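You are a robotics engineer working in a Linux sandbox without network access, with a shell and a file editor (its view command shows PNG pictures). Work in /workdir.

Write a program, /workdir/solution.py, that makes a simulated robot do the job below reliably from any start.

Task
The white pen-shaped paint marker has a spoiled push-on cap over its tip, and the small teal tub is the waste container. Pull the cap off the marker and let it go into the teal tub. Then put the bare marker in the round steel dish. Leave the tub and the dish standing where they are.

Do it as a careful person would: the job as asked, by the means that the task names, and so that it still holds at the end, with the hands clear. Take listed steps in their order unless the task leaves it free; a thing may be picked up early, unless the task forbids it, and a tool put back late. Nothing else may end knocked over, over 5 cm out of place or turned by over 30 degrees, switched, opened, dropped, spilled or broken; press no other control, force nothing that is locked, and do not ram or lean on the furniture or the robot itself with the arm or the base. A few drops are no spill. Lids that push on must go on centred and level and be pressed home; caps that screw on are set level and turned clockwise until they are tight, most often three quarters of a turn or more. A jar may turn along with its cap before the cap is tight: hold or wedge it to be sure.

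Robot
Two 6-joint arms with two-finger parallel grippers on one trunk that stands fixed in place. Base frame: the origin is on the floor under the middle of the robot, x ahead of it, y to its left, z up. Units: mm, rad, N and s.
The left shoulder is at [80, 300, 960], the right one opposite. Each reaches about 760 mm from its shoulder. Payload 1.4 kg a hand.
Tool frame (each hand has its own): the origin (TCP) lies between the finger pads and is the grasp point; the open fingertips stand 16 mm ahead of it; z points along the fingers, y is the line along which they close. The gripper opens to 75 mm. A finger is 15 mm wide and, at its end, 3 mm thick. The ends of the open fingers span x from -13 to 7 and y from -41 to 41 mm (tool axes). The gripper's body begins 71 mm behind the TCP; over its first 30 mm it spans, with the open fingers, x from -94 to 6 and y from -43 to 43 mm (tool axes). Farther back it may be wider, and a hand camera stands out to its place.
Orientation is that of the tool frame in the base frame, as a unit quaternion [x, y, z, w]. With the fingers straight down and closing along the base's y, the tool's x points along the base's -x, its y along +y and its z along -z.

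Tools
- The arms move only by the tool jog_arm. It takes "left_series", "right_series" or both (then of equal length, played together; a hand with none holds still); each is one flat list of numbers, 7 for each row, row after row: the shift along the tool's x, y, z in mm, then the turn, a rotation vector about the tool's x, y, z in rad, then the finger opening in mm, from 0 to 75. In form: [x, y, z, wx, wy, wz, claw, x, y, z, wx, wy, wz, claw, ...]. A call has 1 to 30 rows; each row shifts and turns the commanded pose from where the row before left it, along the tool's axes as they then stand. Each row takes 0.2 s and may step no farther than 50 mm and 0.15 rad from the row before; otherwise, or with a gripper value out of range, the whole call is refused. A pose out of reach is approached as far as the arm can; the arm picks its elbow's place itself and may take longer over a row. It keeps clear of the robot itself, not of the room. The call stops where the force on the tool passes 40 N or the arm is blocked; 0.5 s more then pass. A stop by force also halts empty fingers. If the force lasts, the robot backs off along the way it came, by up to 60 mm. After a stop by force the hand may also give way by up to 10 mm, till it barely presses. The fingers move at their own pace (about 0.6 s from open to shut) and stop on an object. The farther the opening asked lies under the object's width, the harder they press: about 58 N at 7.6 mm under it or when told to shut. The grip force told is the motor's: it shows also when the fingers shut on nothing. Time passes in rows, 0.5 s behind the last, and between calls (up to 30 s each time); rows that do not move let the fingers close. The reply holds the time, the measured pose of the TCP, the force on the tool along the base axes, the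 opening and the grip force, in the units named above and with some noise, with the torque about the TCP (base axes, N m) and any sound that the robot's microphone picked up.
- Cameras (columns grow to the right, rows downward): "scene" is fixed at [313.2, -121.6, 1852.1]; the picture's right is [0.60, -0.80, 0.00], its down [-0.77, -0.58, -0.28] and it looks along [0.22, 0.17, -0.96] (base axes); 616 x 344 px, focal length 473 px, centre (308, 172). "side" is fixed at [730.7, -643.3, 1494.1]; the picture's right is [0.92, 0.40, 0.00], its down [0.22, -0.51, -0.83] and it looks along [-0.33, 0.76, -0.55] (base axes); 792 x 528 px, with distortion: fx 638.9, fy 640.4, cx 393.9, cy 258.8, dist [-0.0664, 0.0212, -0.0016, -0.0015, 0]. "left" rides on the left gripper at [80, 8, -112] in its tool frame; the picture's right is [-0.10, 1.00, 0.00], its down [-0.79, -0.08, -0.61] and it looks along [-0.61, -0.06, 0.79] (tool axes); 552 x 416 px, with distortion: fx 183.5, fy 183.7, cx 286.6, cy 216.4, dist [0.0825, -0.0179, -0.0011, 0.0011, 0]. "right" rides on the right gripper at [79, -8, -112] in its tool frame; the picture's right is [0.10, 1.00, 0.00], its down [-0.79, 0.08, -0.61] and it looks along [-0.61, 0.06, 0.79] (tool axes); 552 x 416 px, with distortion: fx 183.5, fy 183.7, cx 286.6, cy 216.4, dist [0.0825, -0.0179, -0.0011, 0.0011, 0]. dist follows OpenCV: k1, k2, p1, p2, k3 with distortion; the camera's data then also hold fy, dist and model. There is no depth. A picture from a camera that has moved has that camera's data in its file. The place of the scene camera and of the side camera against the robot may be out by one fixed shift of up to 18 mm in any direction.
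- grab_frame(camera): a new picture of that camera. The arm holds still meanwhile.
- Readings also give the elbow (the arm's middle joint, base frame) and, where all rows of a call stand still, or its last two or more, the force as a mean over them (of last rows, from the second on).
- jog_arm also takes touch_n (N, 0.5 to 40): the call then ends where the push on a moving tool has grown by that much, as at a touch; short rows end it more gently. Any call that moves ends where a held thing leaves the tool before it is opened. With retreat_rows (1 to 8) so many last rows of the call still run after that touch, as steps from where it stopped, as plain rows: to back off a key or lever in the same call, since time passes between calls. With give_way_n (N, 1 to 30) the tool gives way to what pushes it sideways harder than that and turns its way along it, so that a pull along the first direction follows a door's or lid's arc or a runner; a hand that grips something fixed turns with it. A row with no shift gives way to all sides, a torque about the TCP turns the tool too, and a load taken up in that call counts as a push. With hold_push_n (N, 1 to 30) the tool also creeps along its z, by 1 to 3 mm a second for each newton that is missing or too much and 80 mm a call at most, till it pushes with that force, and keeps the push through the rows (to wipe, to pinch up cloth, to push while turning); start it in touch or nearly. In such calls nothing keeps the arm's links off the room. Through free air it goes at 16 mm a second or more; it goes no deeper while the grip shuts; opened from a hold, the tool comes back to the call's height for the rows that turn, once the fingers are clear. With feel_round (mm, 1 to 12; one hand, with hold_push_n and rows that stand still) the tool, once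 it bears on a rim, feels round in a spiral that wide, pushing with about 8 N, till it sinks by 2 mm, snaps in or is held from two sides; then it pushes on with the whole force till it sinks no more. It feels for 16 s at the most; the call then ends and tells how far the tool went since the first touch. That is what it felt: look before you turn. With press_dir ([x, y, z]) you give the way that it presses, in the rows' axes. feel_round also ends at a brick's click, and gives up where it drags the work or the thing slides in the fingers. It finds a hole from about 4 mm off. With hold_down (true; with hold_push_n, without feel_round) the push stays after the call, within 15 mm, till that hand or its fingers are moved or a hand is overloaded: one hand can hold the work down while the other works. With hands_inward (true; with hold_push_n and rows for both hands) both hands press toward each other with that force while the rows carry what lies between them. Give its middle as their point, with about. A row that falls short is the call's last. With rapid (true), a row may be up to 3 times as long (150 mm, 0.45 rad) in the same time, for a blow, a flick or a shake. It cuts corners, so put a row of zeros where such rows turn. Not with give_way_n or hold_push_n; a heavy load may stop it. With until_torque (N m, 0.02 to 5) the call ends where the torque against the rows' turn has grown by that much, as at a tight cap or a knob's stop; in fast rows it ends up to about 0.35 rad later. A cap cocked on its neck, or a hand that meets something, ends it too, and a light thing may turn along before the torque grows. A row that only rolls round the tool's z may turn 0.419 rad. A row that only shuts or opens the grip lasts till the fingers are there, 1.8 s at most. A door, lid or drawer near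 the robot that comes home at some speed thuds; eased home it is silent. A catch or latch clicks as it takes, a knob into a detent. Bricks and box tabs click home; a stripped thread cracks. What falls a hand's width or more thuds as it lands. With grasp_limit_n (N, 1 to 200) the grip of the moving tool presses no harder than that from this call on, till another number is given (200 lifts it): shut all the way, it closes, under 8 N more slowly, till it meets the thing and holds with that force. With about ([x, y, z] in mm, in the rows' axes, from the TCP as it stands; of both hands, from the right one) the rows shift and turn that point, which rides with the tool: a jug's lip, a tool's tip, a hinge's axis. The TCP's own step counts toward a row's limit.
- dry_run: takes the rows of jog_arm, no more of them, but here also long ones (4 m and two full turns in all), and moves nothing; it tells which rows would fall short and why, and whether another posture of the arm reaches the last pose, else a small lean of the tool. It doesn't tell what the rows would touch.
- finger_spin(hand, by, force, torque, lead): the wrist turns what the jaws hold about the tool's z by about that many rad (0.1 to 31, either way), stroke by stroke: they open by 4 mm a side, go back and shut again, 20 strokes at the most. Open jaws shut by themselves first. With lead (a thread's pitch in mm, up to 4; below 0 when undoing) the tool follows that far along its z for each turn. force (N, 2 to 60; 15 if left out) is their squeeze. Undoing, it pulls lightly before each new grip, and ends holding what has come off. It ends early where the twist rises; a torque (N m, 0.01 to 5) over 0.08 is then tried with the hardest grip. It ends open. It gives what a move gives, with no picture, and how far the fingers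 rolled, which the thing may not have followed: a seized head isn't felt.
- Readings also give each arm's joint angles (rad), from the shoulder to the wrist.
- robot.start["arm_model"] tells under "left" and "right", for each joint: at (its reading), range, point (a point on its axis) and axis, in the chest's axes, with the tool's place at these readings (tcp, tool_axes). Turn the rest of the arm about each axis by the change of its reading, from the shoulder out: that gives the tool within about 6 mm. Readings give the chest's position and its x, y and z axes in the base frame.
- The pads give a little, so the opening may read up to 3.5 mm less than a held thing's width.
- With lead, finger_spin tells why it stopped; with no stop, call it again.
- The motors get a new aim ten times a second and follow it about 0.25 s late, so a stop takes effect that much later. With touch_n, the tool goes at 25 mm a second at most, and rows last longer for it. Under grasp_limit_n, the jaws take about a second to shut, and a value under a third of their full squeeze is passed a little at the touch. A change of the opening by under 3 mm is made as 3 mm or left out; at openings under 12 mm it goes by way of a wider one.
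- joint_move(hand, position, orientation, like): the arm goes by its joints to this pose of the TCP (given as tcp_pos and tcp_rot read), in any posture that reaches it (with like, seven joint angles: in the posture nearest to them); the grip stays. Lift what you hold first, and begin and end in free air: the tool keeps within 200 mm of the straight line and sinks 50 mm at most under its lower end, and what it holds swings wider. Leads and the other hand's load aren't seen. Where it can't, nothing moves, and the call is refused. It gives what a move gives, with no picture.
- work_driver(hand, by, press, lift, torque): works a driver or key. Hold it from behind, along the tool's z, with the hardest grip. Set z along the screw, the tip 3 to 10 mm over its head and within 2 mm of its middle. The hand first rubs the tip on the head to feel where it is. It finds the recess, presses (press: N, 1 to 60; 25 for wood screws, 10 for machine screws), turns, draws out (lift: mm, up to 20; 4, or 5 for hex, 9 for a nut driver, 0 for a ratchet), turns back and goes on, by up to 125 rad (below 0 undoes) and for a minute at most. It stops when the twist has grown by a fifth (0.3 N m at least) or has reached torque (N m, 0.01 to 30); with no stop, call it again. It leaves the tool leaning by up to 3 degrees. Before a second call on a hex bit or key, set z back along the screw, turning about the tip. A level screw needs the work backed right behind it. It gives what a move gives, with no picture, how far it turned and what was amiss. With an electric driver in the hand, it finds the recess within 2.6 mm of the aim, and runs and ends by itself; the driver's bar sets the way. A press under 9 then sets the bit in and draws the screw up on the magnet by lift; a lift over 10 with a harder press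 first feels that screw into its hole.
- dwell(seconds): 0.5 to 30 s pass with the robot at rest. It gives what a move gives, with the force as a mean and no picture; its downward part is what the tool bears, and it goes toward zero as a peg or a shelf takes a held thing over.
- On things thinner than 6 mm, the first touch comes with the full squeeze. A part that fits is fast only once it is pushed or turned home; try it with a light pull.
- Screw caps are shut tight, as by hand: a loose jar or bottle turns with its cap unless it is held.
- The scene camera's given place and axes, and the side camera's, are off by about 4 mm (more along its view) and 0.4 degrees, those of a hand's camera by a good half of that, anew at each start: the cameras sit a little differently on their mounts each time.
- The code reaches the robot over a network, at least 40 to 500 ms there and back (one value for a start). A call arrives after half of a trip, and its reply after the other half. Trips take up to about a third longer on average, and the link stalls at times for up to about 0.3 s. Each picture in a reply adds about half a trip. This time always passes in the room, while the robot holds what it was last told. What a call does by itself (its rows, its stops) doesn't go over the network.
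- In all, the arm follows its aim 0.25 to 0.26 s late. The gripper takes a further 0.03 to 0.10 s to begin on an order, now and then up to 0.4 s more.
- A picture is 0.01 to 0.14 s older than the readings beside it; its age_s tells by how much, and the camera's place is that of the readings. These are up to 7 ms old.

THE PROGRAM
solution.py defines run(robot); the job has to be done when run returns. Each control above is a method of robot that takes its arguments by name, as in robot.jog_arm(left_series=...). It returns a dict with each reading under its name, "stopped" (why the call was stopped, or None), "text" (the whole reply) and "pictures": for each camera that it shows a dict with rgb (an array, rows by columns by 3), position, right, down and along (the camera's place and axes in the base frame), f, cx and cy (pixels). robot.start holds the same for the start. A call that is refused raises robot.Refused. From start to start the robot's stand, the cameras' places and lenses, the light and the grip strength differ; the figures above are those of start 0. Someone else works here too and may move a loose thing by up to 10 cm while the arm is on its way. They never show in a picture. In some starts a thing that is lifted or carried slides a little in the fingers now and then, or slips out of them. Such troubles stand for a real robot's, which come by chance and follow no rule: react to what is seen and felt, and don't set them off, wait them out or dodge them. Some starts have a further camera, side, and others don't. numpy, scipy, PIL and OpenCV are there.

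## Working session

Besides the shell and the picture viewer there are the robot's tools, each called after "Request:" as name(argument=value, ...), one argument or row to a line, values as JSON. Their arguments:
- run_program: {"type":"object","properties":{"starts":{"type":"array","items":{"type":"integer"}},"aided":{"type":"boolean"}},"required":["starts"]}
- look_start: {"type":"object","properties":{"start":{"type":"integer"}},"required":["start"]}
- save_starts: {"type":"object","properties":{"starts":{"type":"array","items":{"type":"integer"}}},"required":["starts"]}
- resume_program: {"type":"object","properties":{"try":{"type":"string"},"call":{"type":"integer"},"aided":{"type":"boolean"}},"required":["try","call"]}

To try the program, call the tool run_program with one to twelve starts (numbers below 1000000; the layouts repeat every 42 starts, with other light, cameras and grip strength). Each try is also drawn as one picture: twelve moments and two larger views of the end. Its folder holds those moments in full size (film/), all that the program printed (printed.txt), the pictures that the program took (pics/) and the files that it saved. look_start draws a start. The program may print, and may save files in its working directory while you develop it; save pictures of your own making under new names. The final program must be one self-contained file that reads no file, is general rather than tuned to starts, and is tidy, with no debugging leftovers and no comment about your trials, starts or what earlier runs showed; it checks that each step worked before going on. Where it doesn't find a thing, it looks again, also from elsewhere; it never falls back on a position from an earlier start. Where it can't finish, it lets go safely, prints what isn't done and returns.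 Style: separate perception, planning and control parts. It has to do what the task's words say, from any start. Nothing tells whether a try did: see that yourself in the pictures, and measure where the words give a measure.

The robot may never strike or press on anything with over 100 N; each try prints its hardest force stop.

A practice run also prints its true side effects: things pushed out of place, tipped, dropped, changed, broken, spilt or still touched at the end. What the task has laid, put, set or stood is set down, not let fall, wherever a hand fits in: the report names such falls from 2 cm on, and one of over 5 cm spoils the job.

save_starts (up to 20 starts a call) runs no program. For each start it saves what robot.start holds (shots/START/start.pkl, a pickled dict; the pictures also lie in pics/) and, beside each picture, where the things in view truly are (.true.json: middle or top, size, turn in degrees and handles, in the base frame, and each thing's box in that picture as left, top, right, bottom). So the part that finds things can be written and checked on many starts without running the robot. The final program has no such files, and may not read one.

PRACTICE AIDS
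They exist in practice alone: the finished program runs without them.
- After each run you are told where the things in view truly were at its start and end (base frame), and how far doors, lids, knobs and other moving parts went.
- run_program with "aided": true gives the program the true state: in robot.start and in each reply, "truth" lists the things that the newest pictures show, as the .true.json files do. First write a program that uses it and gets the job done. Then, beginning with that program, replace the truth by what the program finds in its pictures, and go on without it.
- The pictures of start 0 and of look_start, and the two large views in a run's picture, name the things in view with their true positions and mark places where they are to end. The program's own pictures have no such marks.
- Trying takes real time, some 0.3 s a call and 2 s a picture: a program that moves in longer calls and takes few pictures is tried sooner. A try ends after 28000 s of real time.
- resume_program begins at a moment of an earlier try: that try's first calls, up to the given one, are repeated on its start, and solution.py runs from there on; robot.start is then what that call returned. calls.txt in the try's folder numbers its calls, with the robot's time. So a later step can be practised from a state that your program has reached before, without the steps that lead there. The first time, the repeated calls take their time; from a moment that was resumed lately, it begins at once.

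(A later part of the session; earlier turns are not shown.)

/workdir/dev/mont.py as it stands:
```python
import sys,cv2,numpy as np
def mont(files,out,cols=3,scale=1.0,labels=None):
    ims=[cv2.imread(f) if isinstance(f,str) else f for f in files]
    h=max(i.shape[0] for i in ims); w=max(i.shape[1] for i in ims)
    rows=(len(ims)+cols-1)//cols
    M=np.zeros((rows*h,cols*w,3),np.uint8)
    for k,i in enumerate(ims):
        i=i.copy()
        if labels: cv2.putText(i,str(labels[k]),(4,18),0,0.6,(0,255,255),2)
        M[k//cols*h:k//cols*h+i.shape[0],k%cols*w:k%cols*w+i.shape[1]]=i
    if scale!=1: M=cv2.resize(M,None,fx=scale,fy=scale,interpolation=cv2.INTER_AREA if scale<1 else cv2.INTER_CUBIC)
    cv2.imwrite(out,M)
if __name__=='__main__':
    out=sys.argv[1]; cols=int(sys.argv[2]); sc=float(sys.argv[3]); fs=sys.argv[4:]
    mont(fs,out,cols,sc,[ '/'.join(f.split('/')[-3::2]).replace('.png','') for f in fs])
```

View /workdir/dev/m1.png

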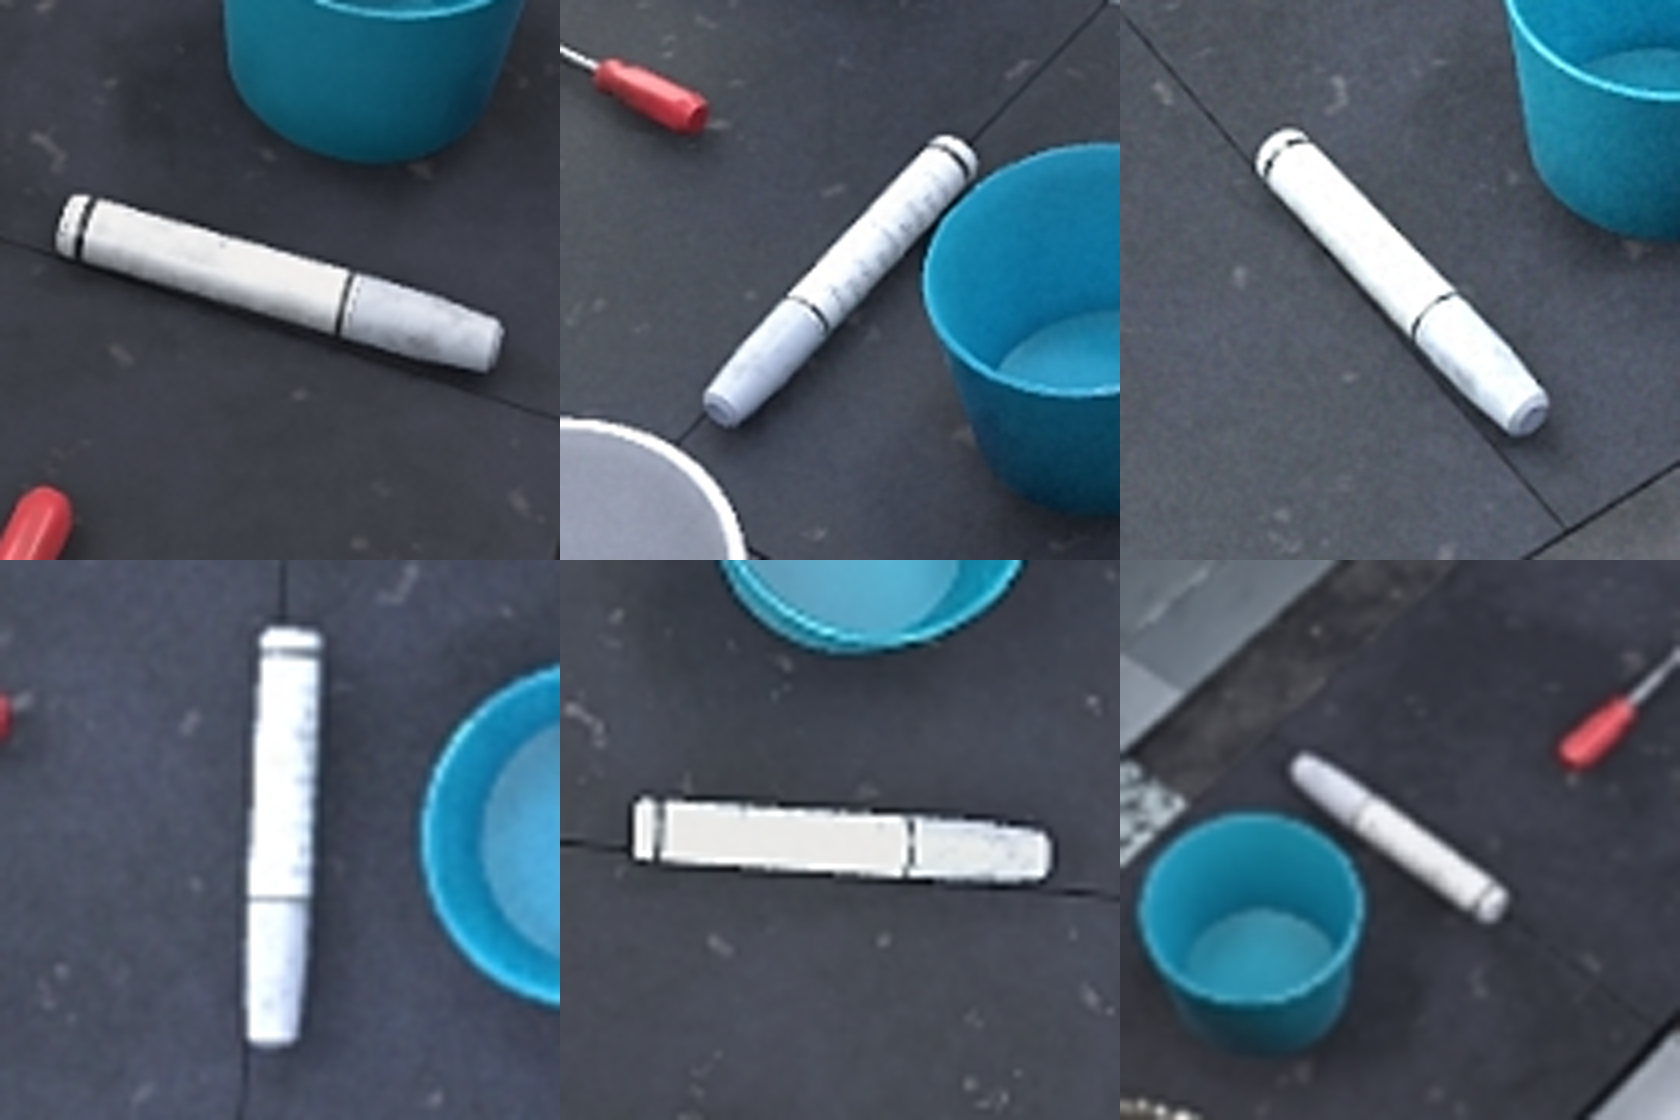

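```bash
cd /workdir; cat > dev/kin.py <<'E'
import numpy as np, pickle
from scipy.spatial.transform import Rotation as Rot
def rodr(a,t):
    x,y,z=a; c,s=np.cos(t),np.sin(t); C=1-c
    return np.array([[c+x*x*C,x*y*C-z*s,x*z*C+y*s],[y*x*C+z*s,c+y*y*C,y*z*C-x*s],[z*x*C-y*s,z*y*C+x*s,c+z*z*C]])
class Chain:
    def __init__(s,start,side):
        m=start['arm_model'][side]; o=np.array(start['chest position'])
        s.idx=[i for i,r in enumerate(m['range']) if r[1]>r[0]]
        s.at=np.array(m['at'])[s.idx]; s.rng=np.array(m['range'])[s.idx]
        s.pt=np.array(m['point'])[s.idx]+o; ax=np.array(m['axis'])[s.idx]; s.ax=ax/np.linalg.norm(ax,axis=1)[:,None]
        s.tcp=np.array(m['tcp'])+o; s.R0=Rot.from_matrix(np.array(m['tool_axes']).T).as_matrix()
    def fk(s,q,full=False):
        R=np.eye(3); t=np.zeros(3); P=[];A=[]
        for i in range(6):
            P.append(R@s.pt[i]+t); A.append(R@s.ax[i])
            Ri=rodr(s.ax[i],q[i]-s.at[i]); t=t+R@(s.pt[i]-Ri@s.pt[i]); R=R@Ri
        p=R@s.tcp+t; Rt=R@s.R0
        return (p,Rt,np.array(P),np.array(A)) if full else (p,Rt)
    def ik(s,p,R,q=None,it=60):
        q=s.at.copy() if q is None else q.copy()
        for k in range(it):
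            pp,RR,P,A=s.fk(q,True)
            e=np.r_[p-pp,200*Rot.from_matrix(R@RR.T).as_rotvec()]
            if np.abs(e).max()<0.05: break
            J=np.r_[np.cross(A,pp-P).T,200*A.T]
            dq=np.linalg.solve(J.T@J+100*np.eye(6),J.T@e); dq*=min(1,0.4/np.abs(dq).max())
            q=np.clip(q+dq,s.rng[:,0],s.rng[:,1])
        return q,np.abs(e).max()
def tool(head,tilt,roll=0):
    D=np.diag([-1.,1,-1])
    return rodr((0,0,1),head)@rodr((0,1,0),-tilt)@D@rodr((0,0,1),roll)
if __name__=='__main__':
    st=pickle.load(open('shots/0/start.pkl','rb'))
    R=Chain(st,'right');L=Chain(st,'left')
    print(R.R0.round(3), Rot.from_quat(st['right_tcp_rot']).as_matrix().round(3))
    for name,(x,y) in dict(A=(590,-153),B=(640,-153),C=(640,-253),D=(690,-203),E=(640,-203)).items():
        for th in range(0,70,2):
            q,e=R.ik(np.array([x,y,909.]),tool(np.radians(2),np.radians(th)))
            if e<0.1 and q[2]>0.45: print(name,th,q.round(2));break
E
python3 dev/kin.py
cat > solution.py <<'E'
import numpy as np, pickle, time
from scipy.spatial.transform import Rotation as Rot
def rodr(a,t): return Rot.from_rotvec(np.array(a,float)*t).as_matrix()
def tool(head,tilt,roll=0):
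    return rodr((0,0,1),np.radians(head))@rodr((0,1,0),-np.radians(tilt))@np.diag([-1.,1,-1])@rodr((0,0,1),np.radians(roll))
LOG=[]
def run(robot):
    st={'r':robot.start}
    def pose(s): return np.array(st['r'][s+'_tcp_pos']),Rot.from_quat(st['r'][s+'_tcp_rot']).as_matrix()
    def rec(tag,r):
        st['r']=r; LOG.append((tag,r)); print(tag,'|',list(r.get('pictures',{})), r['stopped'])
    def go(s,p,R,w,step=30,**k):
        p0,R0=pose(s); p=np.array(p,float); rv=Rot.from_matrix(R0.T@R).as_rotvec()
        n=int(max(1,np.ceil(np.linalg.norm(p-p0)/step),np.ceil(np.linalg.norm(rv)/0.12))); rows=[]
        for i in range(n):
            Ri=R0@Rot.from_rotvec(rv*i/n).as_matrix()
            rows+=list(Ri.T@(p-p0)/n)+list(rv/n)+[w]
        r=robot.jog_arm(**{s+'_series':[float(x) for x in rows]},**k); rec('go',r)
        p1,R1=pose(s); print('  t',r['t'],'err',(p1-p).round(1),np.degrees(Rot.from_matrix(R1@R.T).as_rotvec()).round(1),'F',r[s+'_ft_force'],'w',r[s+'_gripper_width'],r[s+'_joint angles'])
    def pic(c):
        r=robot.grab_frame(camera=c); LOG.append(('pic',r)); print('pic',c,list(r.keys()) if len(LOG)<4 else '',list(r['pictures'])); return r
    T={t['name']:t for t in robot.start['truth']}
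    m=np.array(T['paint marker']['centre'])
    go('right',[400,-300,1020],tool(0,10),50); print(st['r']['text'])
    r=pic('right'); print(r['text'])
    g=m+[-25,0,0]
    go('right',g+[-30,0,130],tool(2,50),50)
    pic('right');pic('scene')
    go('right',g+[0,0,70],tool(2,45),50)
    go('right',g+[0,0,70],tool(2,45),50)
    pic('right');pic('side')
    go('right',g+[0,0,30],tool(2,42),50)
    pic('right');pic('side')
    go('right',g+[0,0,-10],tool(2,42),50,step=5,touch_n=4); print(st['r']['text'])
    pic('right');pic('side')
    p,R=pose('right')
    go('right',p,R,0); print(st['r']['text'])
    pic('right')
    go('right',p+[0,0,100],tool(2,50),0)
    pic('right');pic('side');pic('scene')
    print([t for t in st['r'].get('truth',[])])
    pickle.dump(LOG,open('log.pkl','wb'))
E
```

```text
[[-1.     0.    -0.014]
 [ 0.     1.     0.003]
 [ 0.014  0.003 -1.   ]] [[-1.     0.    -0.014]
 [-0.     1.     0.004]
 [ 0.014  0.004 -1.   ]]
A 24 [0.28 1.04 0.56 1.13 1.67 0.23]
B 34 [0.27 1.12 0.47 0.98 1.7  0.2 ]
C 30 [0.08 1.09 0.49 1.04 1.6  0.04]
D 44 [0.17 1.08 0.63 0.68 1.67 0.1 ]
E 32 [0.18 1.07 0.54 0.97 1.65 0.12]
```

Request:
run_program(
  starts=[6],
  aided=true,
)

```text
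start 6: the program ran to its end; ended at 17 s after 21 calls; force stops 0; side effects: none; picture: runs/004_start6/film.png
truly, at the start (base frame, mm): paint marker middle [665.0, -153.0, 909.0], turned -88.0 degrees; steel parts dish middle [610.0, 110.0, 921.0], turned -90.0 degrees; red screwdriver middle [640.0, -300.0, 906.0], turned -90.0 degrees; marker cap middle [717.0, -151.0, 909.0], turned -88.0 degrees; teal wash tub middle [670.0, -50.0, 935.0], turned -90.0 degrees
truly, at the end (base frame, mm): paint marker middle [665.0, -153.0, 909.0], turned -88.0 degrees; steel parts dish middle [610.0, 110.0, 921.0], turned -90.0 degrees; marker cap middle [717.0, -151.0, 909.0], turned -88.0 degrees; teal wash tub middle [670.0, -50.0, 935.0], turned -90.0 degrees; red screwdriver middle [640.0, -300.0, 906.0], turned -90.0 degrees; empty grease tub middle [872.0, -74.0, 974.0], turned -30.0 degrees; empty grease tub middle [872.0, -74.0, 965.0], turned -60.0 degrees; empty grease tub middle [872.0, -74.0, 956.0], turned -90.0 degrees; small ring spanner middle [944.0, -18.0, 903.0], turned 82.0 degrees; rubber grommet middle [962.0, 77.0, 924.0], turned -91.0 degrees; counting scale tare button middle [834.0, -505.0, 919.0], slid to -0.0 (shut 0.0, open 2.0); white packing bag middle [1050.0, -95.0, 1016.0]; counting scale middle [920.0, -450.0, 909.0], turned -90.0 degrees; inner tube carton middle [1065.0, -125.0, 958.0], turned -90.0 degrees; fuse set box middle [865.0, 40.0, 715.0], turned -93.0 degrees; gasket pouch middle [1031.0, 29.0, 984.0]
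truly, parts that move: counting scale tare button slides from 0 (shut) to 2 (open) mm: -0 at the start, -0 to -0 on the way, -0 at the end

pic scene  ['scene']
[{'name': 'paint marker', 'centre': [665.0, -153.0, 909.0], 'size': [17.0, 17.0, 110.0], 'yaw': -88.0, 'tilt': 90, 'foot_top_z': [896.0, 922.0]}, {'name': 'steel parts dish', 'centre': [610.0, 110.0, 921.0], 'size': [150.0, 146.0, 42.0], 'yaw': -90.0, 'tilt': 0, 'foot_top_z': [900.0, 942.0]}, {'name': 'marker cap', 'centre': [717.0, -151.0, 909.0], 'size': [18.0, 18.0, 41.0], 'yaw': -88.0, 'tilt': 90, 'foot_top_z': [897.0, 922.0]}, {'name': 'teal wash tub', 'centre': [670.0, -50.0, 935.0], 'size': [100.0, 100.0, 70.0], 'yaw': -90.0, 'tilt': 0, 'foot_top_z': [900.0, 970.0]}, {'name': 'red screwdriver', 'centre': [640.0, -300.0, 906.0], 'size': [110.0, 15.0, 13.0], 'yaw': -90.0, 'tilt': 0, 'foot_top_z': [900.0, 913.0]}, {'name': 'empty grease tub', 'centre': [872.0, -74.0, 974.0], 'size': [116.0, 116.0, 112.0], 'yaw': -30.0, 'tilt': 0, 'foot_top_z': [918.0, 1030.0]}, {'name': 'empty grease tub', 'centre': [872.0, -74.0, 965.0], 'size': [116.0, 116.0, 112.0], 'yaw': -60.0, 'tilt': 0, 'foot_top_z': [909.0, 1021.0]}, {'name': 'empty grease tub', 'centre': [872.0, -74.0, 956.0], 'size': [116.0, 116.0, 112.0], 'yaw': -90.0, 'tilt': 0, 'foot_top_z': [900.0, 1012.0]}, {'name': 'small ring spanner', 'centre': [944.0, -18.0, 903.0], 'size': [86.0, 16.0, 5.0], 'yaw': 82.0, 'tilt': 0, 'foot_top_z': [900.0, 905.0]}, {'name': 'rubber grommet', 'centre': [962.0, 77.0, 924.0], 'size': [24.0, 24.0, 8.0], 'yaw': -91.0, 'tilt': 20, 'foot_top_z': [915.0, 933.0]}, {'name': 'counting scale tare button', 'centre': [834.0, -505.0, 919.0], 'handles': [[834.0, -505.0, 921.0]], 'moves': 'slides', 'axis': [0.0, 0.0, -1.0], 'now': -0.0, 'shut_open':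 [0.0, 2.0]}, {'name': 'white packing bag', 'centre': [1050.0, -95.0, 1016.0], 'corners': [[1213.0, -48.0, 1015.0], [954.0, 39.0, 990.0], [887.0, -140.0, 1030.0], [1145.0, -235.0, 1012.0]], 'top_z': 1033.0}, {'name': 'counting scale', 'centre': [920.0, -450.0, 909.0], 'size': [170.0, 220.0, 18.0], 'yaw': -90.0, 'tilt': 0, 'foot_top_z': [900.0, 918.0]}, {'name': 'inner tube carton', 'centre': [1065.0, -125.0, 958.0], 'size': [130.0, 230.0, 116.0], 'yaw': -90.0, 'tilt': 0, 'foot_top_z': [900.0, 1016.0]}, {'name': 'fuse set box', 'centre': [865.0, 40.0, 715.0], 'size': [100.0, 90.0, 30.0], 'yaw': -93.0, 'tilt': 0, 'foot_top_z': [700.0, 730.0]}, {'name': 'gasket pouch', 'centre': [1031.0, 29.0, 984.0], 'corners': [[1110.0, -19.0, 990.0], [1069.0, 114.0, 989.0], [951.0, 77.0, 991.0], [992.0, -56.0, 990.0]], 'top_z': 991.0}]
```

```bash
cd /workdir; ls -R runs/004_start6; cat runs/004_start6/calls.txt | cut -c1-200; cut -c1-300 runs/004_start6/printed.txt
```

```text
runs/004_start6:
calls.txt
film
film.png
log.pkl
pics
printed.txt
solution.py

runs/004_start6/film:
00_0s.png
01_0s.png
02_5s.png
03_5s.png
04_5s.png
05_12s.png
06_12s.png
07_17s.png
08_17s.png
09_17s.png
10_17s.png
11_17s.png

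runs/004_start6/pics:
000_left.json
000_left.png
000_right.json
000_right.png
000_scene.json
000_scene.png
000_side.json
000_side.png
002_right.json
002_right.png
004_right.json
004_right.png
005_scene.json
005_scene.png
008_right.json
008_right.png
009_side.json
009_side.png
011_right.json
011_right.png
012_side.json
012_side.png
015_right.json
015_right.png
016_side.json
016_side.png
018_right.json
018_right.png
020_right.json
020_right.png
021_side.json
021_side.png
022_scene.json
022_scene.png
1 1.7 s jog_arm
2 1.9 s grab_frame
3 4.6 s jog_arm
4 4.8 s grab_frame
5 5.2 s grab_frame
6 6.6 s jog_arm
7 7.7 s jog_arm
8 7.9 s grab_frame
9 8.3 s grab_frame
10 9.6 s jog_arm
11 9.8 s grab_frame
12 10.2 s grab_frame
13 11.6 s jog_arm
14 11.9 s grab_frame
15 12.2 s grab_frame
16 13.7 s jog_arm
17 13.9 s grab_frame
18 15.8 s jog_arm
19 16.0 s grab_frame
20 16.4 s grab_frame
21 16.8 s grab_frame
go | [] None
  t 1.7 err [ 1.   0.3 -5. ] [0.3 0.7 0.3] F [5.4, 1.4, 1.8] w 50.0 [-0.002, 0.298, 0.0, 1.325, 1.354, 1.566, -0.005]
t: 1.7
left_tcp_pos: [393.4, 300.6, 888.2]
left_tcp_rot: [0.001, 1.0, -0.003, -0.007]
left_ft_force: [0.3, 0.0, -0.1]
left_wrist_torque: [0.02, -0.02, 0.0]
left_gripper_width: 75.1
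left_grip_force: 0.2
left_joint angles: [-0.003, 0.463, 0.0, 1.621, 1.07, 1.564, -0.005]
left_elbow: [198.1, 301.1, 1195.9]
right_tcp_pos: [401.0, -299.7, 1015.0]
right_tcp_rot: [-0.002, 0.997, 0.003, 0.081]
right_ft_force: [5.4, 1.4, 1.8]
right_wrist_torque: [-0.05, 0.05, -0.02]
right_gripper_width: 50.0
right_grip_force: 0.1
right_joint angles: [-0.002, 0.298, 0.0, 1.325, 1.354, 1.566, -0.005]
right_elbow: [157.8, -299.9, 1212.0]
right joints allow a turn about the tool's z of: [2.094, -2.094]
chest position: [-0.1, 0.1, 960.1]
chest axes: [[1.0, 0.0, 0.0], [0.0, 1.0, 0.0], [0.0, 0.0, 1.0]]
pic right ['stopped', 'text', 'taken', 'truth', 'pictures'] ['right']
taken
go | [] None
  t 4.6 err [-4.7 -4.2  8.1] [-0.1 -0.4  0.1] F [-10.4, -4.5, -5.7] w 50.0 [0.304, 0.578, 0.0, 1.018, 0.686, 1.778, 0.173]
pic right  ['right']
pic scene  ['scene']
go | [] None
  t 6.6 err [2.4 3.9 3.6] [-0.4 -0.9 -0.1] F [-12.3, -3.3, -3.6] w 50.0 [0.293, 0.833, 0.0, 0.799, 0.728, 1.763, 0.18]
go | [] None
  t 7.7 err [1.6 0.5 1.9] [ 0. -0.  0.] F [2.1, 2.3, 0.7] w 50.0 [0.284, 0.838, 0.0, 0.789, 0.744, 1.744, 0.178]
pic right  ['right']
pic side  ['side']
go | [] None
  t 9.6 err [-1.4  0.3  3. ] [ 0.2 -0.1  0. ] F [-3.1, -1.2, 1.8] w 50.0 [0.281, 0.857, 0.0, 0.883, 0.681, 1.733, 0.185]
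pic right  ['right']
pic side  ['side']
go | [] stopped in row 3 (right hand): the force on the tool changed by as much as was asked; the commanded pose now lies on the row's line, as far along as the tool got
  t 11.6 err [-2.1 -0.1 40.5] [-0.   0.4 -0. ] F [-6.5, -2.2, -2.4] w 50.0 [0.281, 0.864, 0.0, 0.876, 0.691, 1.733, 0.185]
t: 11.6
left_tcp_pos: [393.4, 300.6, 888.2]
left_tcp_rot: [0.001, 1.0, -0.003, -0.007]
left_ft_force: [0.2, 0.6, -0.2]
left_wrist_torque: [0.01, 0.03, -0.04]
left_gripper_width: 75.1
left_grip_force: 0.1
left_joint angles: [-0.005, 0.463, 0.0, 1.621, 1.07, 1.564, -0.005]
left_elbow: [198.1, 301.1, 1195.9]
right_tcp_pos: [637.9, -153.1, 939.5]
right_tcp_rot: [-0.016, 0.935, 0.006, 0.355]
right_ft_force: [-6.5, -2.2, -2.4]
right_wrist_torque: [-0.03, -0.04, -0.03]
right_gripper_width: 50.0
right_grip_force: 0.0
right_joint angles: [0.281, 0.864, 0.0, 0.876, 0.691, 1.733, 0.185]
right_elbow: [272.1, -239.0, 1131.0]
right joints allow a turn about the tool's z of: [1.92, -2.269]
chest position: [-0.1, 0.1, 960.1]
chest axes: [[1.0, 0.0, 0.0], [0.0, 1.0, 0.0], [0.0, 0.0, 1.0]]
stopped in row 3 (right hand): the force on the tool changed by as much as was asked; the commanded pose now lies on the row's line, as far along as the tool got
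pic right  ['right']
pic side  ['side']
go | [] None
  t 13.7 err [ 1.  -0.3  4.2] [ 0.  -0.3 -0.1] F [-7.4, -2.5, -2.0] w 0.0 [0.279, 0.867, 0.0, 0.857, 0.702, 1.733, 0.187]
t: 13.7
left_tcp_pos: [393.5, 300.6, 888.2]
left_tcp_rot: [0.001, 1.0, -0.003, -0.007]
left_ft_force: [0.0, -0.4, 0.5]
left_mean force: [-0.05, 0.14, -0.34]
left_wrist_torque: [-0.07, 0.02, -0.02]
left_gripper_width: 75.1
left_grip_force: 0.0
left_joint angles: [-0.003, 0.463, 0.0, 1.621, 1.07, 1.564, -0.005]
left_elbow: [198.1, 301.1, 1195.9]
right_tcp_pos: [638.9, -153.4, 943.7]
right_tcp_rot: [-0.015, 0.934, 0.006, 0.357]
right_ft_force: [-7.4, -2.5, -2.0]
right_mean force: [-9.31, -2.37, -2.18]
right_wrist_torque: [0.03, -0.05, -0.03]
right_gripper_width: 0.0
right_grip_force: 43.7
right_joint angles: [0.279, 0.867, 0.0, 0.857, 0.702, 1.733, 0.187]
right_elbow: [272.9, -239.0, 1130.9]
right joints allow a turn about the tool's z of: [1.92, -2.269]
chest position: [-0.1, 0.1, 960.1]
chest axes: [[1.0, 0.0, 0.0], [0.0, 1.0, 0.0], [0.0, 0.0, 1.0]]
pic right  ['right']
go | [] None
  t 15.8 err [  2.   -2.  -12.1] [ 0.2  1.3 -0.3] F [13.6, 3.9, 3.5] w 0.0 [0.284, 0.796, 0.0, 0.714, 0.798, 1.759, 0.175]
pic right  ['right']
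pic side  ['side']
pic scene  ['scene']
[{'name': 'paint marker', 'centre': [665.0, -153.0, 909.0], 'size': [17.0, 17.0, 110.0], 'yaw': -88.0, 'tilt': 90, 'foot_top_z': [896.0, 922.0]}, {'name': 'steel parts dish', 'centre': [610.0, 110.0, 921.0], 'size': [150.0, 146.0, 42.0], 'yaw': -90.0, 'tilt': 0, 'foot_top_z': [900.0, 942.0]}, {'name
```

View /workdir/runs/004_start6/film.png

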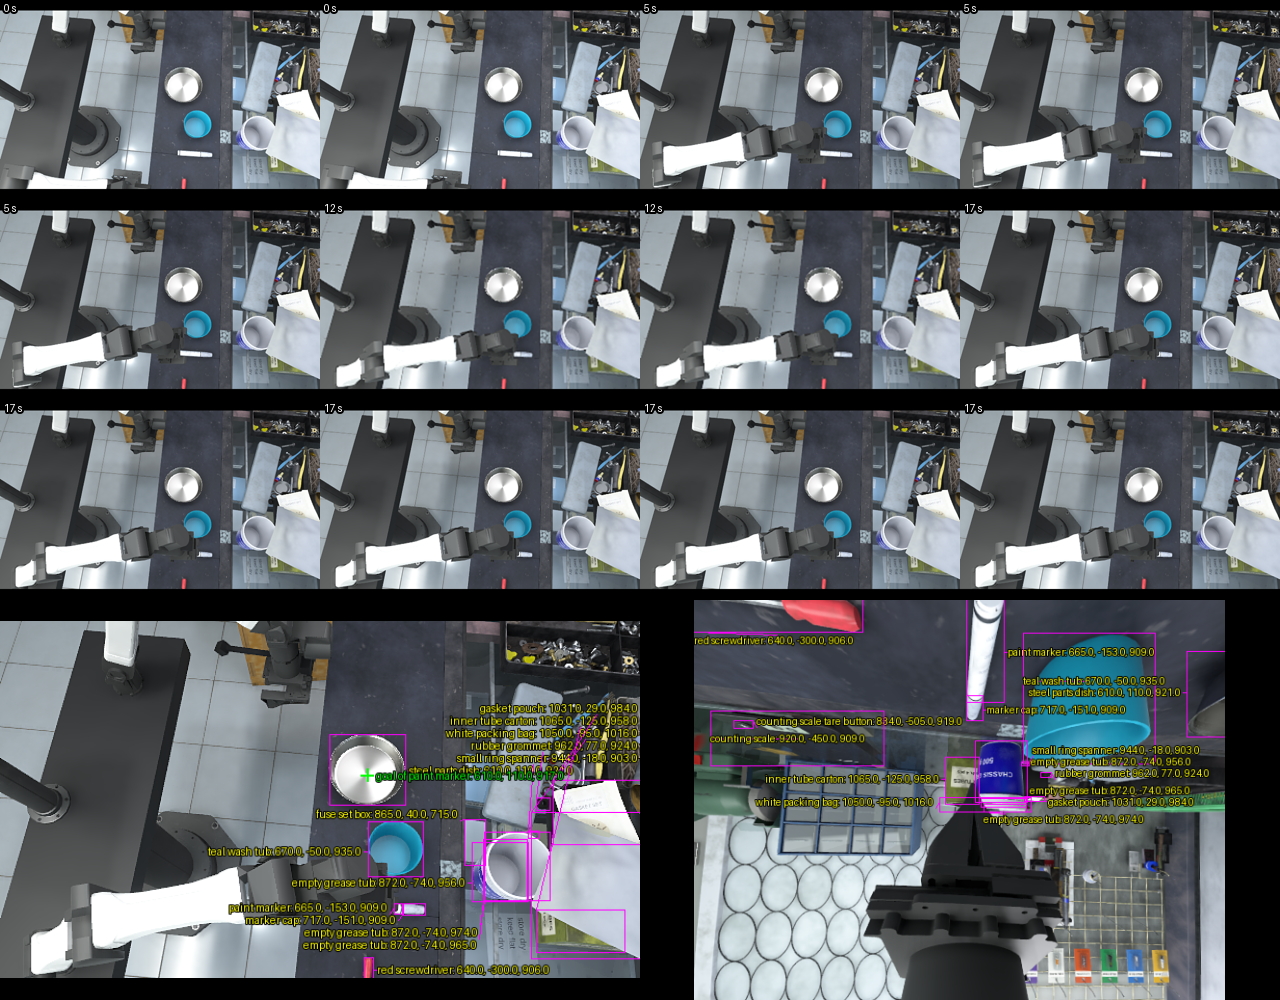

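```bash
cd /workdir; python3 dev/mont.py dev/m1.png 3 1 runs/004_start6/pics/{002,004,008,011,018,020}_right.png; python3 dev/mont.py dev/m2.png 2 1 runs/004_start6/pics/{016,021}_side.png
```

```text
(no output)
```

View /workdir/dev/m1.png

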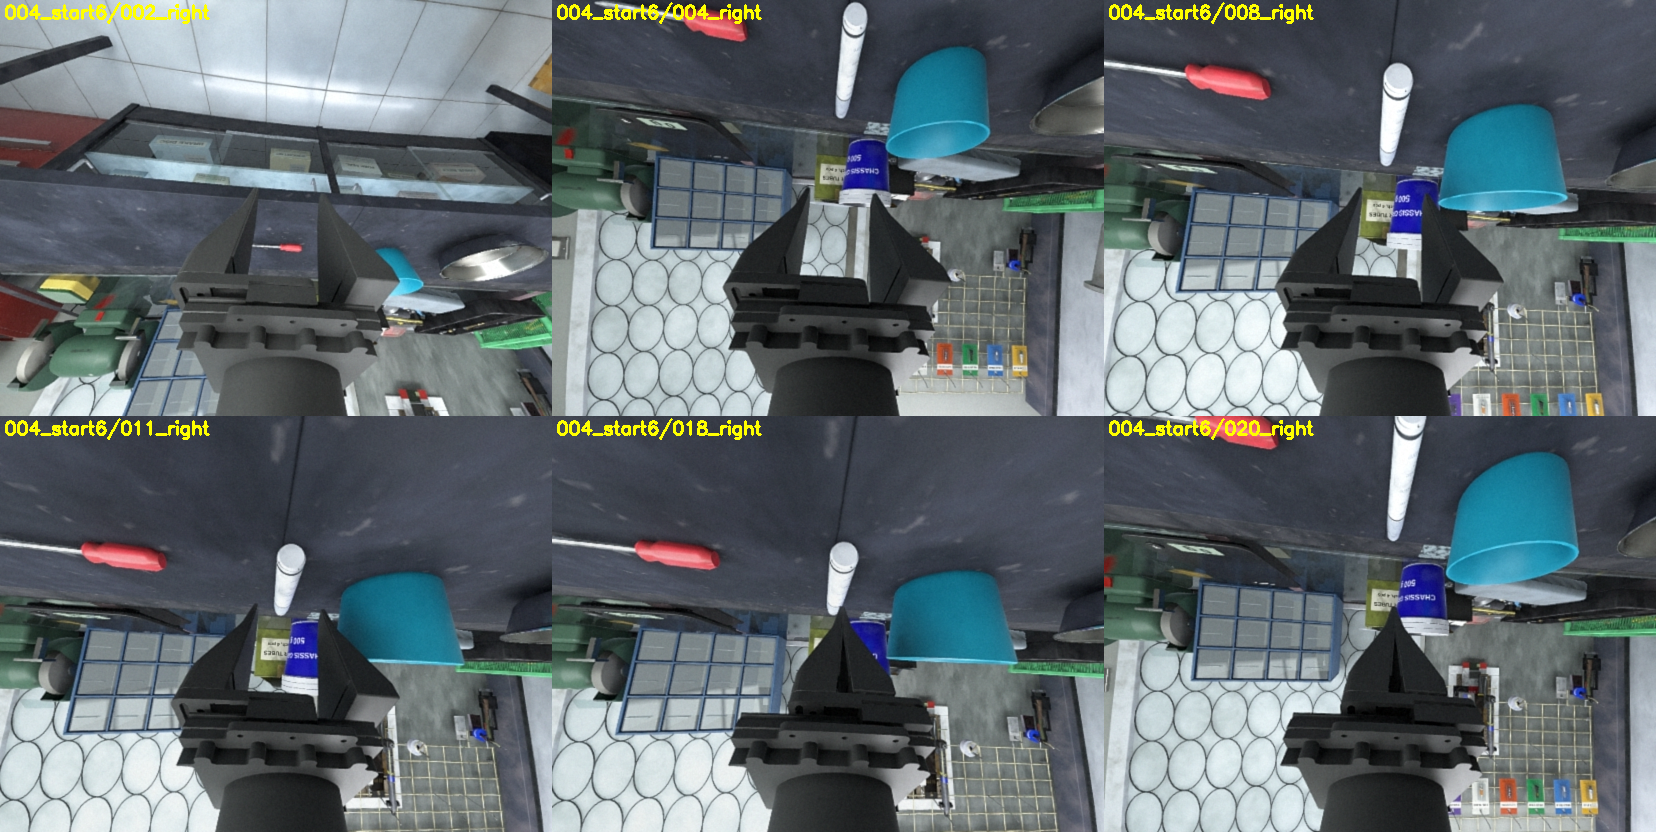

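View /workdir/dev/m2.png

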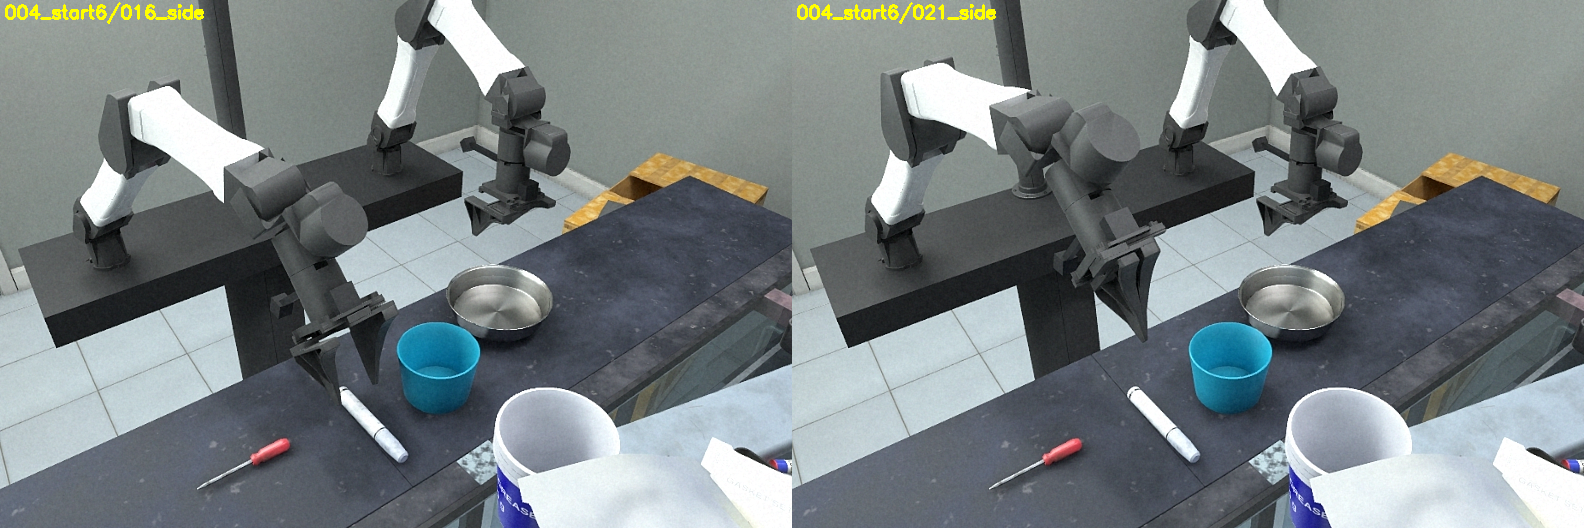

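```bash
cd /workdir; cat > dev/logger.py <<'E'


class _Logged:
    def __init__(self, robot):
        self._r = robot; self.start = robot.start; self.Refused = robot.Refused
        self.log = [('start', {}, self._slim(robot.start))]
    def _slim(self, r):
        r = dict(r); r.pop('text', None) if False else None
        if 'pictures' in r:
            r['pictures'] = {c: {k: v for k, v in p.items() if k != 'rgb'} for c, p in r['pictures'].items()}
        return r
    def __getattr__(self, name):
        f = getattr(self._r, name)
        def call(**k):
            r = f(**k); self.log.append((name, k, self._slim(r))); return r
        return call

_run = run
def run(robot):
    import pickle
    L = _Logged(robot)
    try:
        _run(L)
    finally:
        pickle.dump(L.log, open('log.pkl', 'wb'))
E
cat > dev/exp1.py <<'E'
import numpy as np
from scipy.spatial.transform import Rotation as Rot
def rodr(a,t): return Rot.from_rotvec(np.array(a,float)*t).as_matrix()
def tool(head,tilt,roll=0):
    return rodr((0,0,1),np.radians(head))@rodr((0,1,0),-np.radians(tilt))@np.diag([-1.,1,-1])@rodr((0,0,1),np.radians(roll))
def unit(v): v=np.array(v,float); return v/np.linalg.norm(v)
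def run(robot):
    st={'r':robot.start,'T':{}}
    def pose(s): return np.array(st['r'][s+'_tcp_pos']),Rot.from_quat(st['r'][s+'_tcp_rot']).as_matrix()
    cmd={s:pose(s) for s in ('left','right')}
    def go(s,p,R,w,step=30,tag='',**k):
        p0,R0=cmd[s]; p=np.array(p,float); rv=Rot.from_matrix(R0.T@R).as_rotvec()
        n=int(max(1,np.ceil(np.linalg.norm(p-p0)/step),np.ceil(np.linalg.norm(rv)/0.12))); rows=[]
        for i in range(n):
            Ri=R0@Rot.from_rotvec(rv*i/n).as_matrix()
            rows+=list(Ri.T@(p-p0)/n)+list(rv/n)+[w]
        r=robot.jog_arm(**{s+'_series':[float(x) for x in rows]},**k); st['r']=r; cmd[s]=(p,R)
        p1,R1=pose(s); print(tag,'t',r['t'],'err',(p1-p).round(1),np.degrees(Rot.from_matrix(R1@R.T).as_rotvec()).round(1),'F',r[s+'_ft_force'],'w',r[s+'_gripper_width'],r[s+'_grip_force'],r['stopped'] or '', r['text'].splitlines()[-1] if not r['text'].splitlines()[-1].startswith('chest') else '')
    def pic(c):
        try: r=robot.grab_frame(camera=c)
        except robot.Refused: return
        note(r)
    def note(r):
        for t in r['truth']:
            n=t['name']
            if n in ('paint marker','marker cap','teal wash tub','steel parts dish','red screwdriver'):
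                v=t['centre']+[t['yaw'],t['tilt']]
                if n in st['T'] and np.abs(np.array(v)-st['T'][n]).max()>1.5 and n!='marker cap': print('   MOVED',n,v)
                st['T'][n]=np.array(v)
    note(robot.start)
    def grasp():
        m=st['T']['paint marker'][:3]; a=unit((st['T']['marker cap'][:3]-m)*[1,1,0]); g=m-a*27
        r=np.hypot(g[0]-60,g[1]+300)-20
        return g,np.degrees(np.arctan2(a[1],a[0])),max(38,np.interp(r,[514,560,604,647,684],[24,34,44,54,64]))
    go('right',[400,-300,1030],tool(0,10),45)
    g,h,th=grasp()
    go('right',g+[-60,0,140],tool(h,30),45); pic('right');pic('scene')
    g,h,th=grasp()
    go('right',g+[0,0,70],tool(h,th),45); pic('right');pic('scene')
    g,h,th=grasp()
    go('right',g+[0,0,40],tool(h,th),45); pic('right')
    g,h,th=grasp()
    for z in (20,10,4,-2,-8,-14):
        go('right',g+[0,0,z],tool(h,th),45,step=5,tag=f'z{z}')
    pic('right')
    go('right',g+[0,0,-2],tool(h,th),45,step=5)
    go('right',g+[0,0,-2],tool(h,th),0,tag='close'); pic('right')
    go('right',g+[0,0,40],tool(h,th),0,step=15,tag='lift'); pic('right')
    go('right',g+[0,0,130],tool(h,th+5),0,tag='lift'); pic('right');pic('scene')
    tub=st['T']['teal wash tub'][:3]
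    el=np.radians(20); a=np.array([0.1,np.cos(el),np.sin(el)]); a=unit(a)
    n0=unit(np.array([-1.,0,0])+a*a[0]); n1=np.cross(n0,a); n1*=np.sign(n1[2])
    def frame(z,x): return np.array([x,np.cross(z,x),z]).T
    n=n0*np.cos(0.6)+n1*np.sin(0.6); t=np.radians(th)
    RR=frame(np.sin(t)*a-np.cos(t)*n,-np.cos(t)*a-np.sin(t)*n)
    C=np.array([tub[0]-110,-30,1050.]); pr=C-a*79
    go('right',pr,RR,0,tag='present'); pic('right');pic('scene');pic('side')
    ph=np.radians(45); b=-a
    RL=frame(np.sin(ph)*b-np.cos(ph)*n,np.cos(ph)*b+np.sin(ph)*n)
    go('left',[400,300,1080],tool(-20,30),45)
    go('left',C-RL[:,2]*120,RL,45,tag='left far'); pic('left')
    go('left',C-RL[:,2]*55,RL,45,tag='left near'); pic('left');pic('right');pic('scene');pic('side')
    print(st['r']['left_joint angles'],st['r']['right_joint angles'])
E
cat dev/exp1.py dev/logger.py > solution.py
```

```text
(no output)
```

Request:
run_program(
  starts=[6,3],
  aided=true,
)

```text
start 6: the program ran to its end; ended at 36 s after 36 calls; force stops 0; side effects: none; picture: runs/005_start6/film.png
truly, at the start (base frame, mm): paint marker middle [665.0, -153.0, 909.0], turned -88.0 degrees; steel parts dish middle [610.0, 110.0, 921.0], turned -90.0 degrees; red screwdriver middle [640.0, -300.0, 906.0], turned -90.0 degrees; marker cap middle [717.0, -151.0, 909.0], turned -88.0 degrees; teal wash tub middle [670.0, -50.0, 935.0], turned -90.0 degrees
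truly, at the end (base frame, mm): paint marker middle [665.0, -153.0, 909.0], turned -88.0 degrees; steel parts dish middle [610.0, 110.0, 921.0], turned -90.0 degrees; teal wash tub middle [670.0, -50.0, 935.0], turned -90.0 degrees; red screwdriver middle [640.0, -300.0, 906.0], turned -90.0 degrees; marker cap middle [717.0, -151.0, 909.0], turned -88.0 degrees; empty grease tub middle [872.0, -74.0, 974.0], turned -30.0 degrees; empty grease tub middle [872.0, -74.0, 965.0], turned -60.0 degrees; empty grease tub middle [872.0, -74.0, 956.0], turned -90.0 degrees
truly, parts that move: counting scale tare button slides from 0 (shut) to 2 (open) mm: -0 at the start, -0 to -0 on the way, -0 at the end
 t 1.7 err [ 1.   0.9 -5.1] [0.2 0.9 0.4] F [-3.6, 0.8, -3.8] w 45.0 0.1  
 t 3.8 err [-44.2 -35.8 -16.4] [-0.4  6.5 -0.3] F [4.0, 1.0, -0.3] w 45.0 0.0  
 t 6.1 err [-48.1 -30.   -3.2] [ 0.8  3.3 -0.3] F [-4.6, -0.3, -1.1] w 45.0 0.1  
 t 7.8 err [-49.  -30.5  -4.4] [ 0.5  4.  -0.4] F [6.8, 2.8, 2.1] w 45.0 0.1  
z20 t 9.7 err [-52.2 -31.4  -7.8] [ 0.4  4.7 -0.5] F [3.8, 0.6, 2.5] w 45.0 0.1  
z10 t 10.9 err [-51.6 -31.3  -5.3] [ 0.4  4.3 -0.5] F [8.9, 3.2, 3.2] w 45.0 0.0  
z4 t 12.0 err [-51.6 -31.6   0.2] [ 0.4  4.2 -0.5] F [6.3, 2.6, 5.8] w 44.8 0.1  
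z-2 t 13.1 err [-51.8 -31.5   5.6] [ 0.5  3.7 -0.4] F [4.4, 1.5, 6.7] w 44.8 0.0  
z-8 t 14.3 err [-51.8 -31.5  11.1] [ 0.7  3.3 -0.5] F [3.0, 1.5, 10.0] w 44.8 0.1  
z-14 t 15.4 err [-52.3 -31.7  17.2] [ 0.7  3.1 -0.5] F [1.9, 2.5, 9.3] w 44.8 0.1  
 t 17.1 err [-52.2 -31.7   5.6] [ 0.6  3.1 -0.4] F [-8.6, -2.0, 1.3] w 44.8 0.0  
close t 18.4 err [-50.9 -35.5   5. ] [-0.3  2.8 -0.8] F [-2.9, -0.3, 3.0] w 0.0 36.9  
lift t 20.2 err [-48.7 -35.   -5.1] [-0.2  3.3 -0.8] F [-8.4, -2.3, -2.3] w 0.0 37.1  
lift t 21.8 err [-42.4 -34.2  -7.8] [ 0.5  3.9 -0.6] F [-5.8, -2.2, -2.5] w 0.0 37.2  
present t 25.8 err [-42.2 -31.9  -5.5] [-0.1  4.8 -0.5] F [2.6, 1.9, -1.8] w 0.0 37.2  
 t 29.0 err [ 1.2 -0.6 -4.8] [0.  0.4 0.2] F [-1.1, -0.9, -1.7] w 45.0 0.0  
left far t 32.4 err [-1.5  1.9  6.4] [-0.2 -0.5 -0.2] F [-6.6, 2.6, -3.3] w 45.0 0.1  
left near t 34.0 err [-3.5  3.  -0.2] [ 0.2  0.6 -0.1] F [-7.5, 3.4, -3.5] w 45.0 0.1  
[0.382, 0.485, 0.0, 1.159, 0.682, 1.215, 1.461] [0.258, 0.038, 0.0, 2.203, -0.337, 1.093, -0.991]

start 3: the program ran to its end; ended at 39 s after 36 calls; force stops 0; side effects: none; picture: runs/005_start3/film.png
truly, at the start (base frame, mm): paint marker middle [715.0, -203.0, 909.0], turned -88.0 degrees; steel parts dish middle [660.0, 60.0, 921.0], turned -90.0 degrees; red screwdriver middle [690.0, -350.0, 906.0], turned -90.0 degrees; teal wash tub middle [720.0, -100.0, 935.0], turned -90.0 degrees; marker cap middle [767.0, -201.0, 909.0], turned -88.0 degrees
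truly, at the end (base frame, mm): paint marker middle [715.0, -203.0, 909.0], turned -88.0 degrees; steel parts dish middle [660.0, 60.0, 921.0], turned -90.0 degrees; teal wash tub middle [720.0, -100.0, 935.0], turned -90.0 degrees; red screwdriver middle [690.0, -350.0, 906.0], turned -90.0 degrees; marker cap middle [767.0, -201.0, 909.0], turned -88.0 degrees; empty grease tub middle [922.0, -124.0, 974.0], turned -30.0 degrees; empty grease tub middle [922.0, -124.0, 965.0], turned -60.0 degrees; empty grease tub middle [922.0, -124.0, 956.0], turned -90.0 degrees
truly, parts that move: counting scale tare button slides from 0 (shut) to 2 (open) mm: -0 at the start, -0 to -0 on the way, -0 at the end
 t 1.7 err [-1.5 -1.1 -4.2] [0.  0.7 0. ] F [-4.3, -0.3, -3.1] w 45.0 0.1  
 t 3.8 err [-96.  -43.3  -7.8] [ 0.2  7.  -0.9] F [-7.7, -2.4, -5.5] w 45.0 0.0  
 t 6.4 err [-114.8  -42.7  -24.2] [ 0.   9.8 -1. ] F [9.3, 0.7, 2.4] w 45.0 0.0  
 t 8.3 err [-119.   -43.8  -21.6] [ 0.   9.7 -1. ] F [3.4, 0.8, 0.5] w 45.0 0.0  
z20 t 10.4 err [-120.1  -42.9   -8.5] [ 0.2  8.6 -0.8] F [3.7, 0.5, 6.5] w 44.9 0.0  
z10 t 11.6 err [-120.4  -42.9    1. ] [ 0.3  7.5 -0.9] F [1.0, -0.1, 6.7] w 44.9 0.0  
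z4 t 12.8 err [-120.6  -42.8    6.5] [ 0.4  6.9 -0.7] F [0.0, 0.0, 10.2] w 44.9 0.0  
z-2 t 14.0 err [-120.8  -42.9   12.2] [ 0.5  6.4 -0.8] F [-1.9, -1.1, 12.0] w 44.9 0.1  
z-8 t 15.2 err [-120.9  -42.6   17.8] [ 0.5  6.  -0.8] F [-2.3, -0.6, 12.2] w 44.9 0.0  
z-14 t 16.5 err [-121.1  -42.1   23.5] [ 0.6  5.4 -0.6] F [-4.5, -0.7, 15.0] w 44.9 0.0  
 t 18.4 err [-121.4  -42.7   12.1] [ 0.6  5.8 -0.6] F [-8.6, -1.3, 8.3] w 44.9 0.0  
close t 19.7 err [-120.   -30.5   11.5] [1.8 5.7 0.9] F [-7.5, -0.1, 6.8] w 0.0 37.4  
lift t 21.5 err [-117.6  -38.2  -14.4] [ 0.4  8.4 -0.6] F [2.3, 0.6, 1.2] w 0.0 37.4  
lift t 23.4 err [-102.1  -41.2  -26.7] [-0.1  9.3 -1. ] F [-6.4, -0.4, -4.5] w 0.0 37.5  
present t 27.7 err [-103.1  -39.5  -10.5] [-0.1  9.8 -1.2] F [5.8, -0.4, -0.4] w 0.0 37.4  
 t 31.5 err [ 2.4 -0.9 -5.4] [0.  0.8 0. ] F [5.2, -0.8, 2.3] w 45.0 0.1  
left far t 35.2 err [-4.9  2.4  4.8] [ 0.1 -0.4 -0.2] F [5.6, -0.1, 3.1] w 45.0 0.0  
left near t 37.1 err [0.1 2.8 6.5] [-0.1 -0.8 -0.3] F [-10.6, 3.3, -5.7] w 45.0 0.1  
[0.342, 0.77, 0.0, 0.675, 0.869, 1.185, 1.429] [0.18, 0.033, 0.0, 2.255, -0.398, 0.899, -0.939]
```

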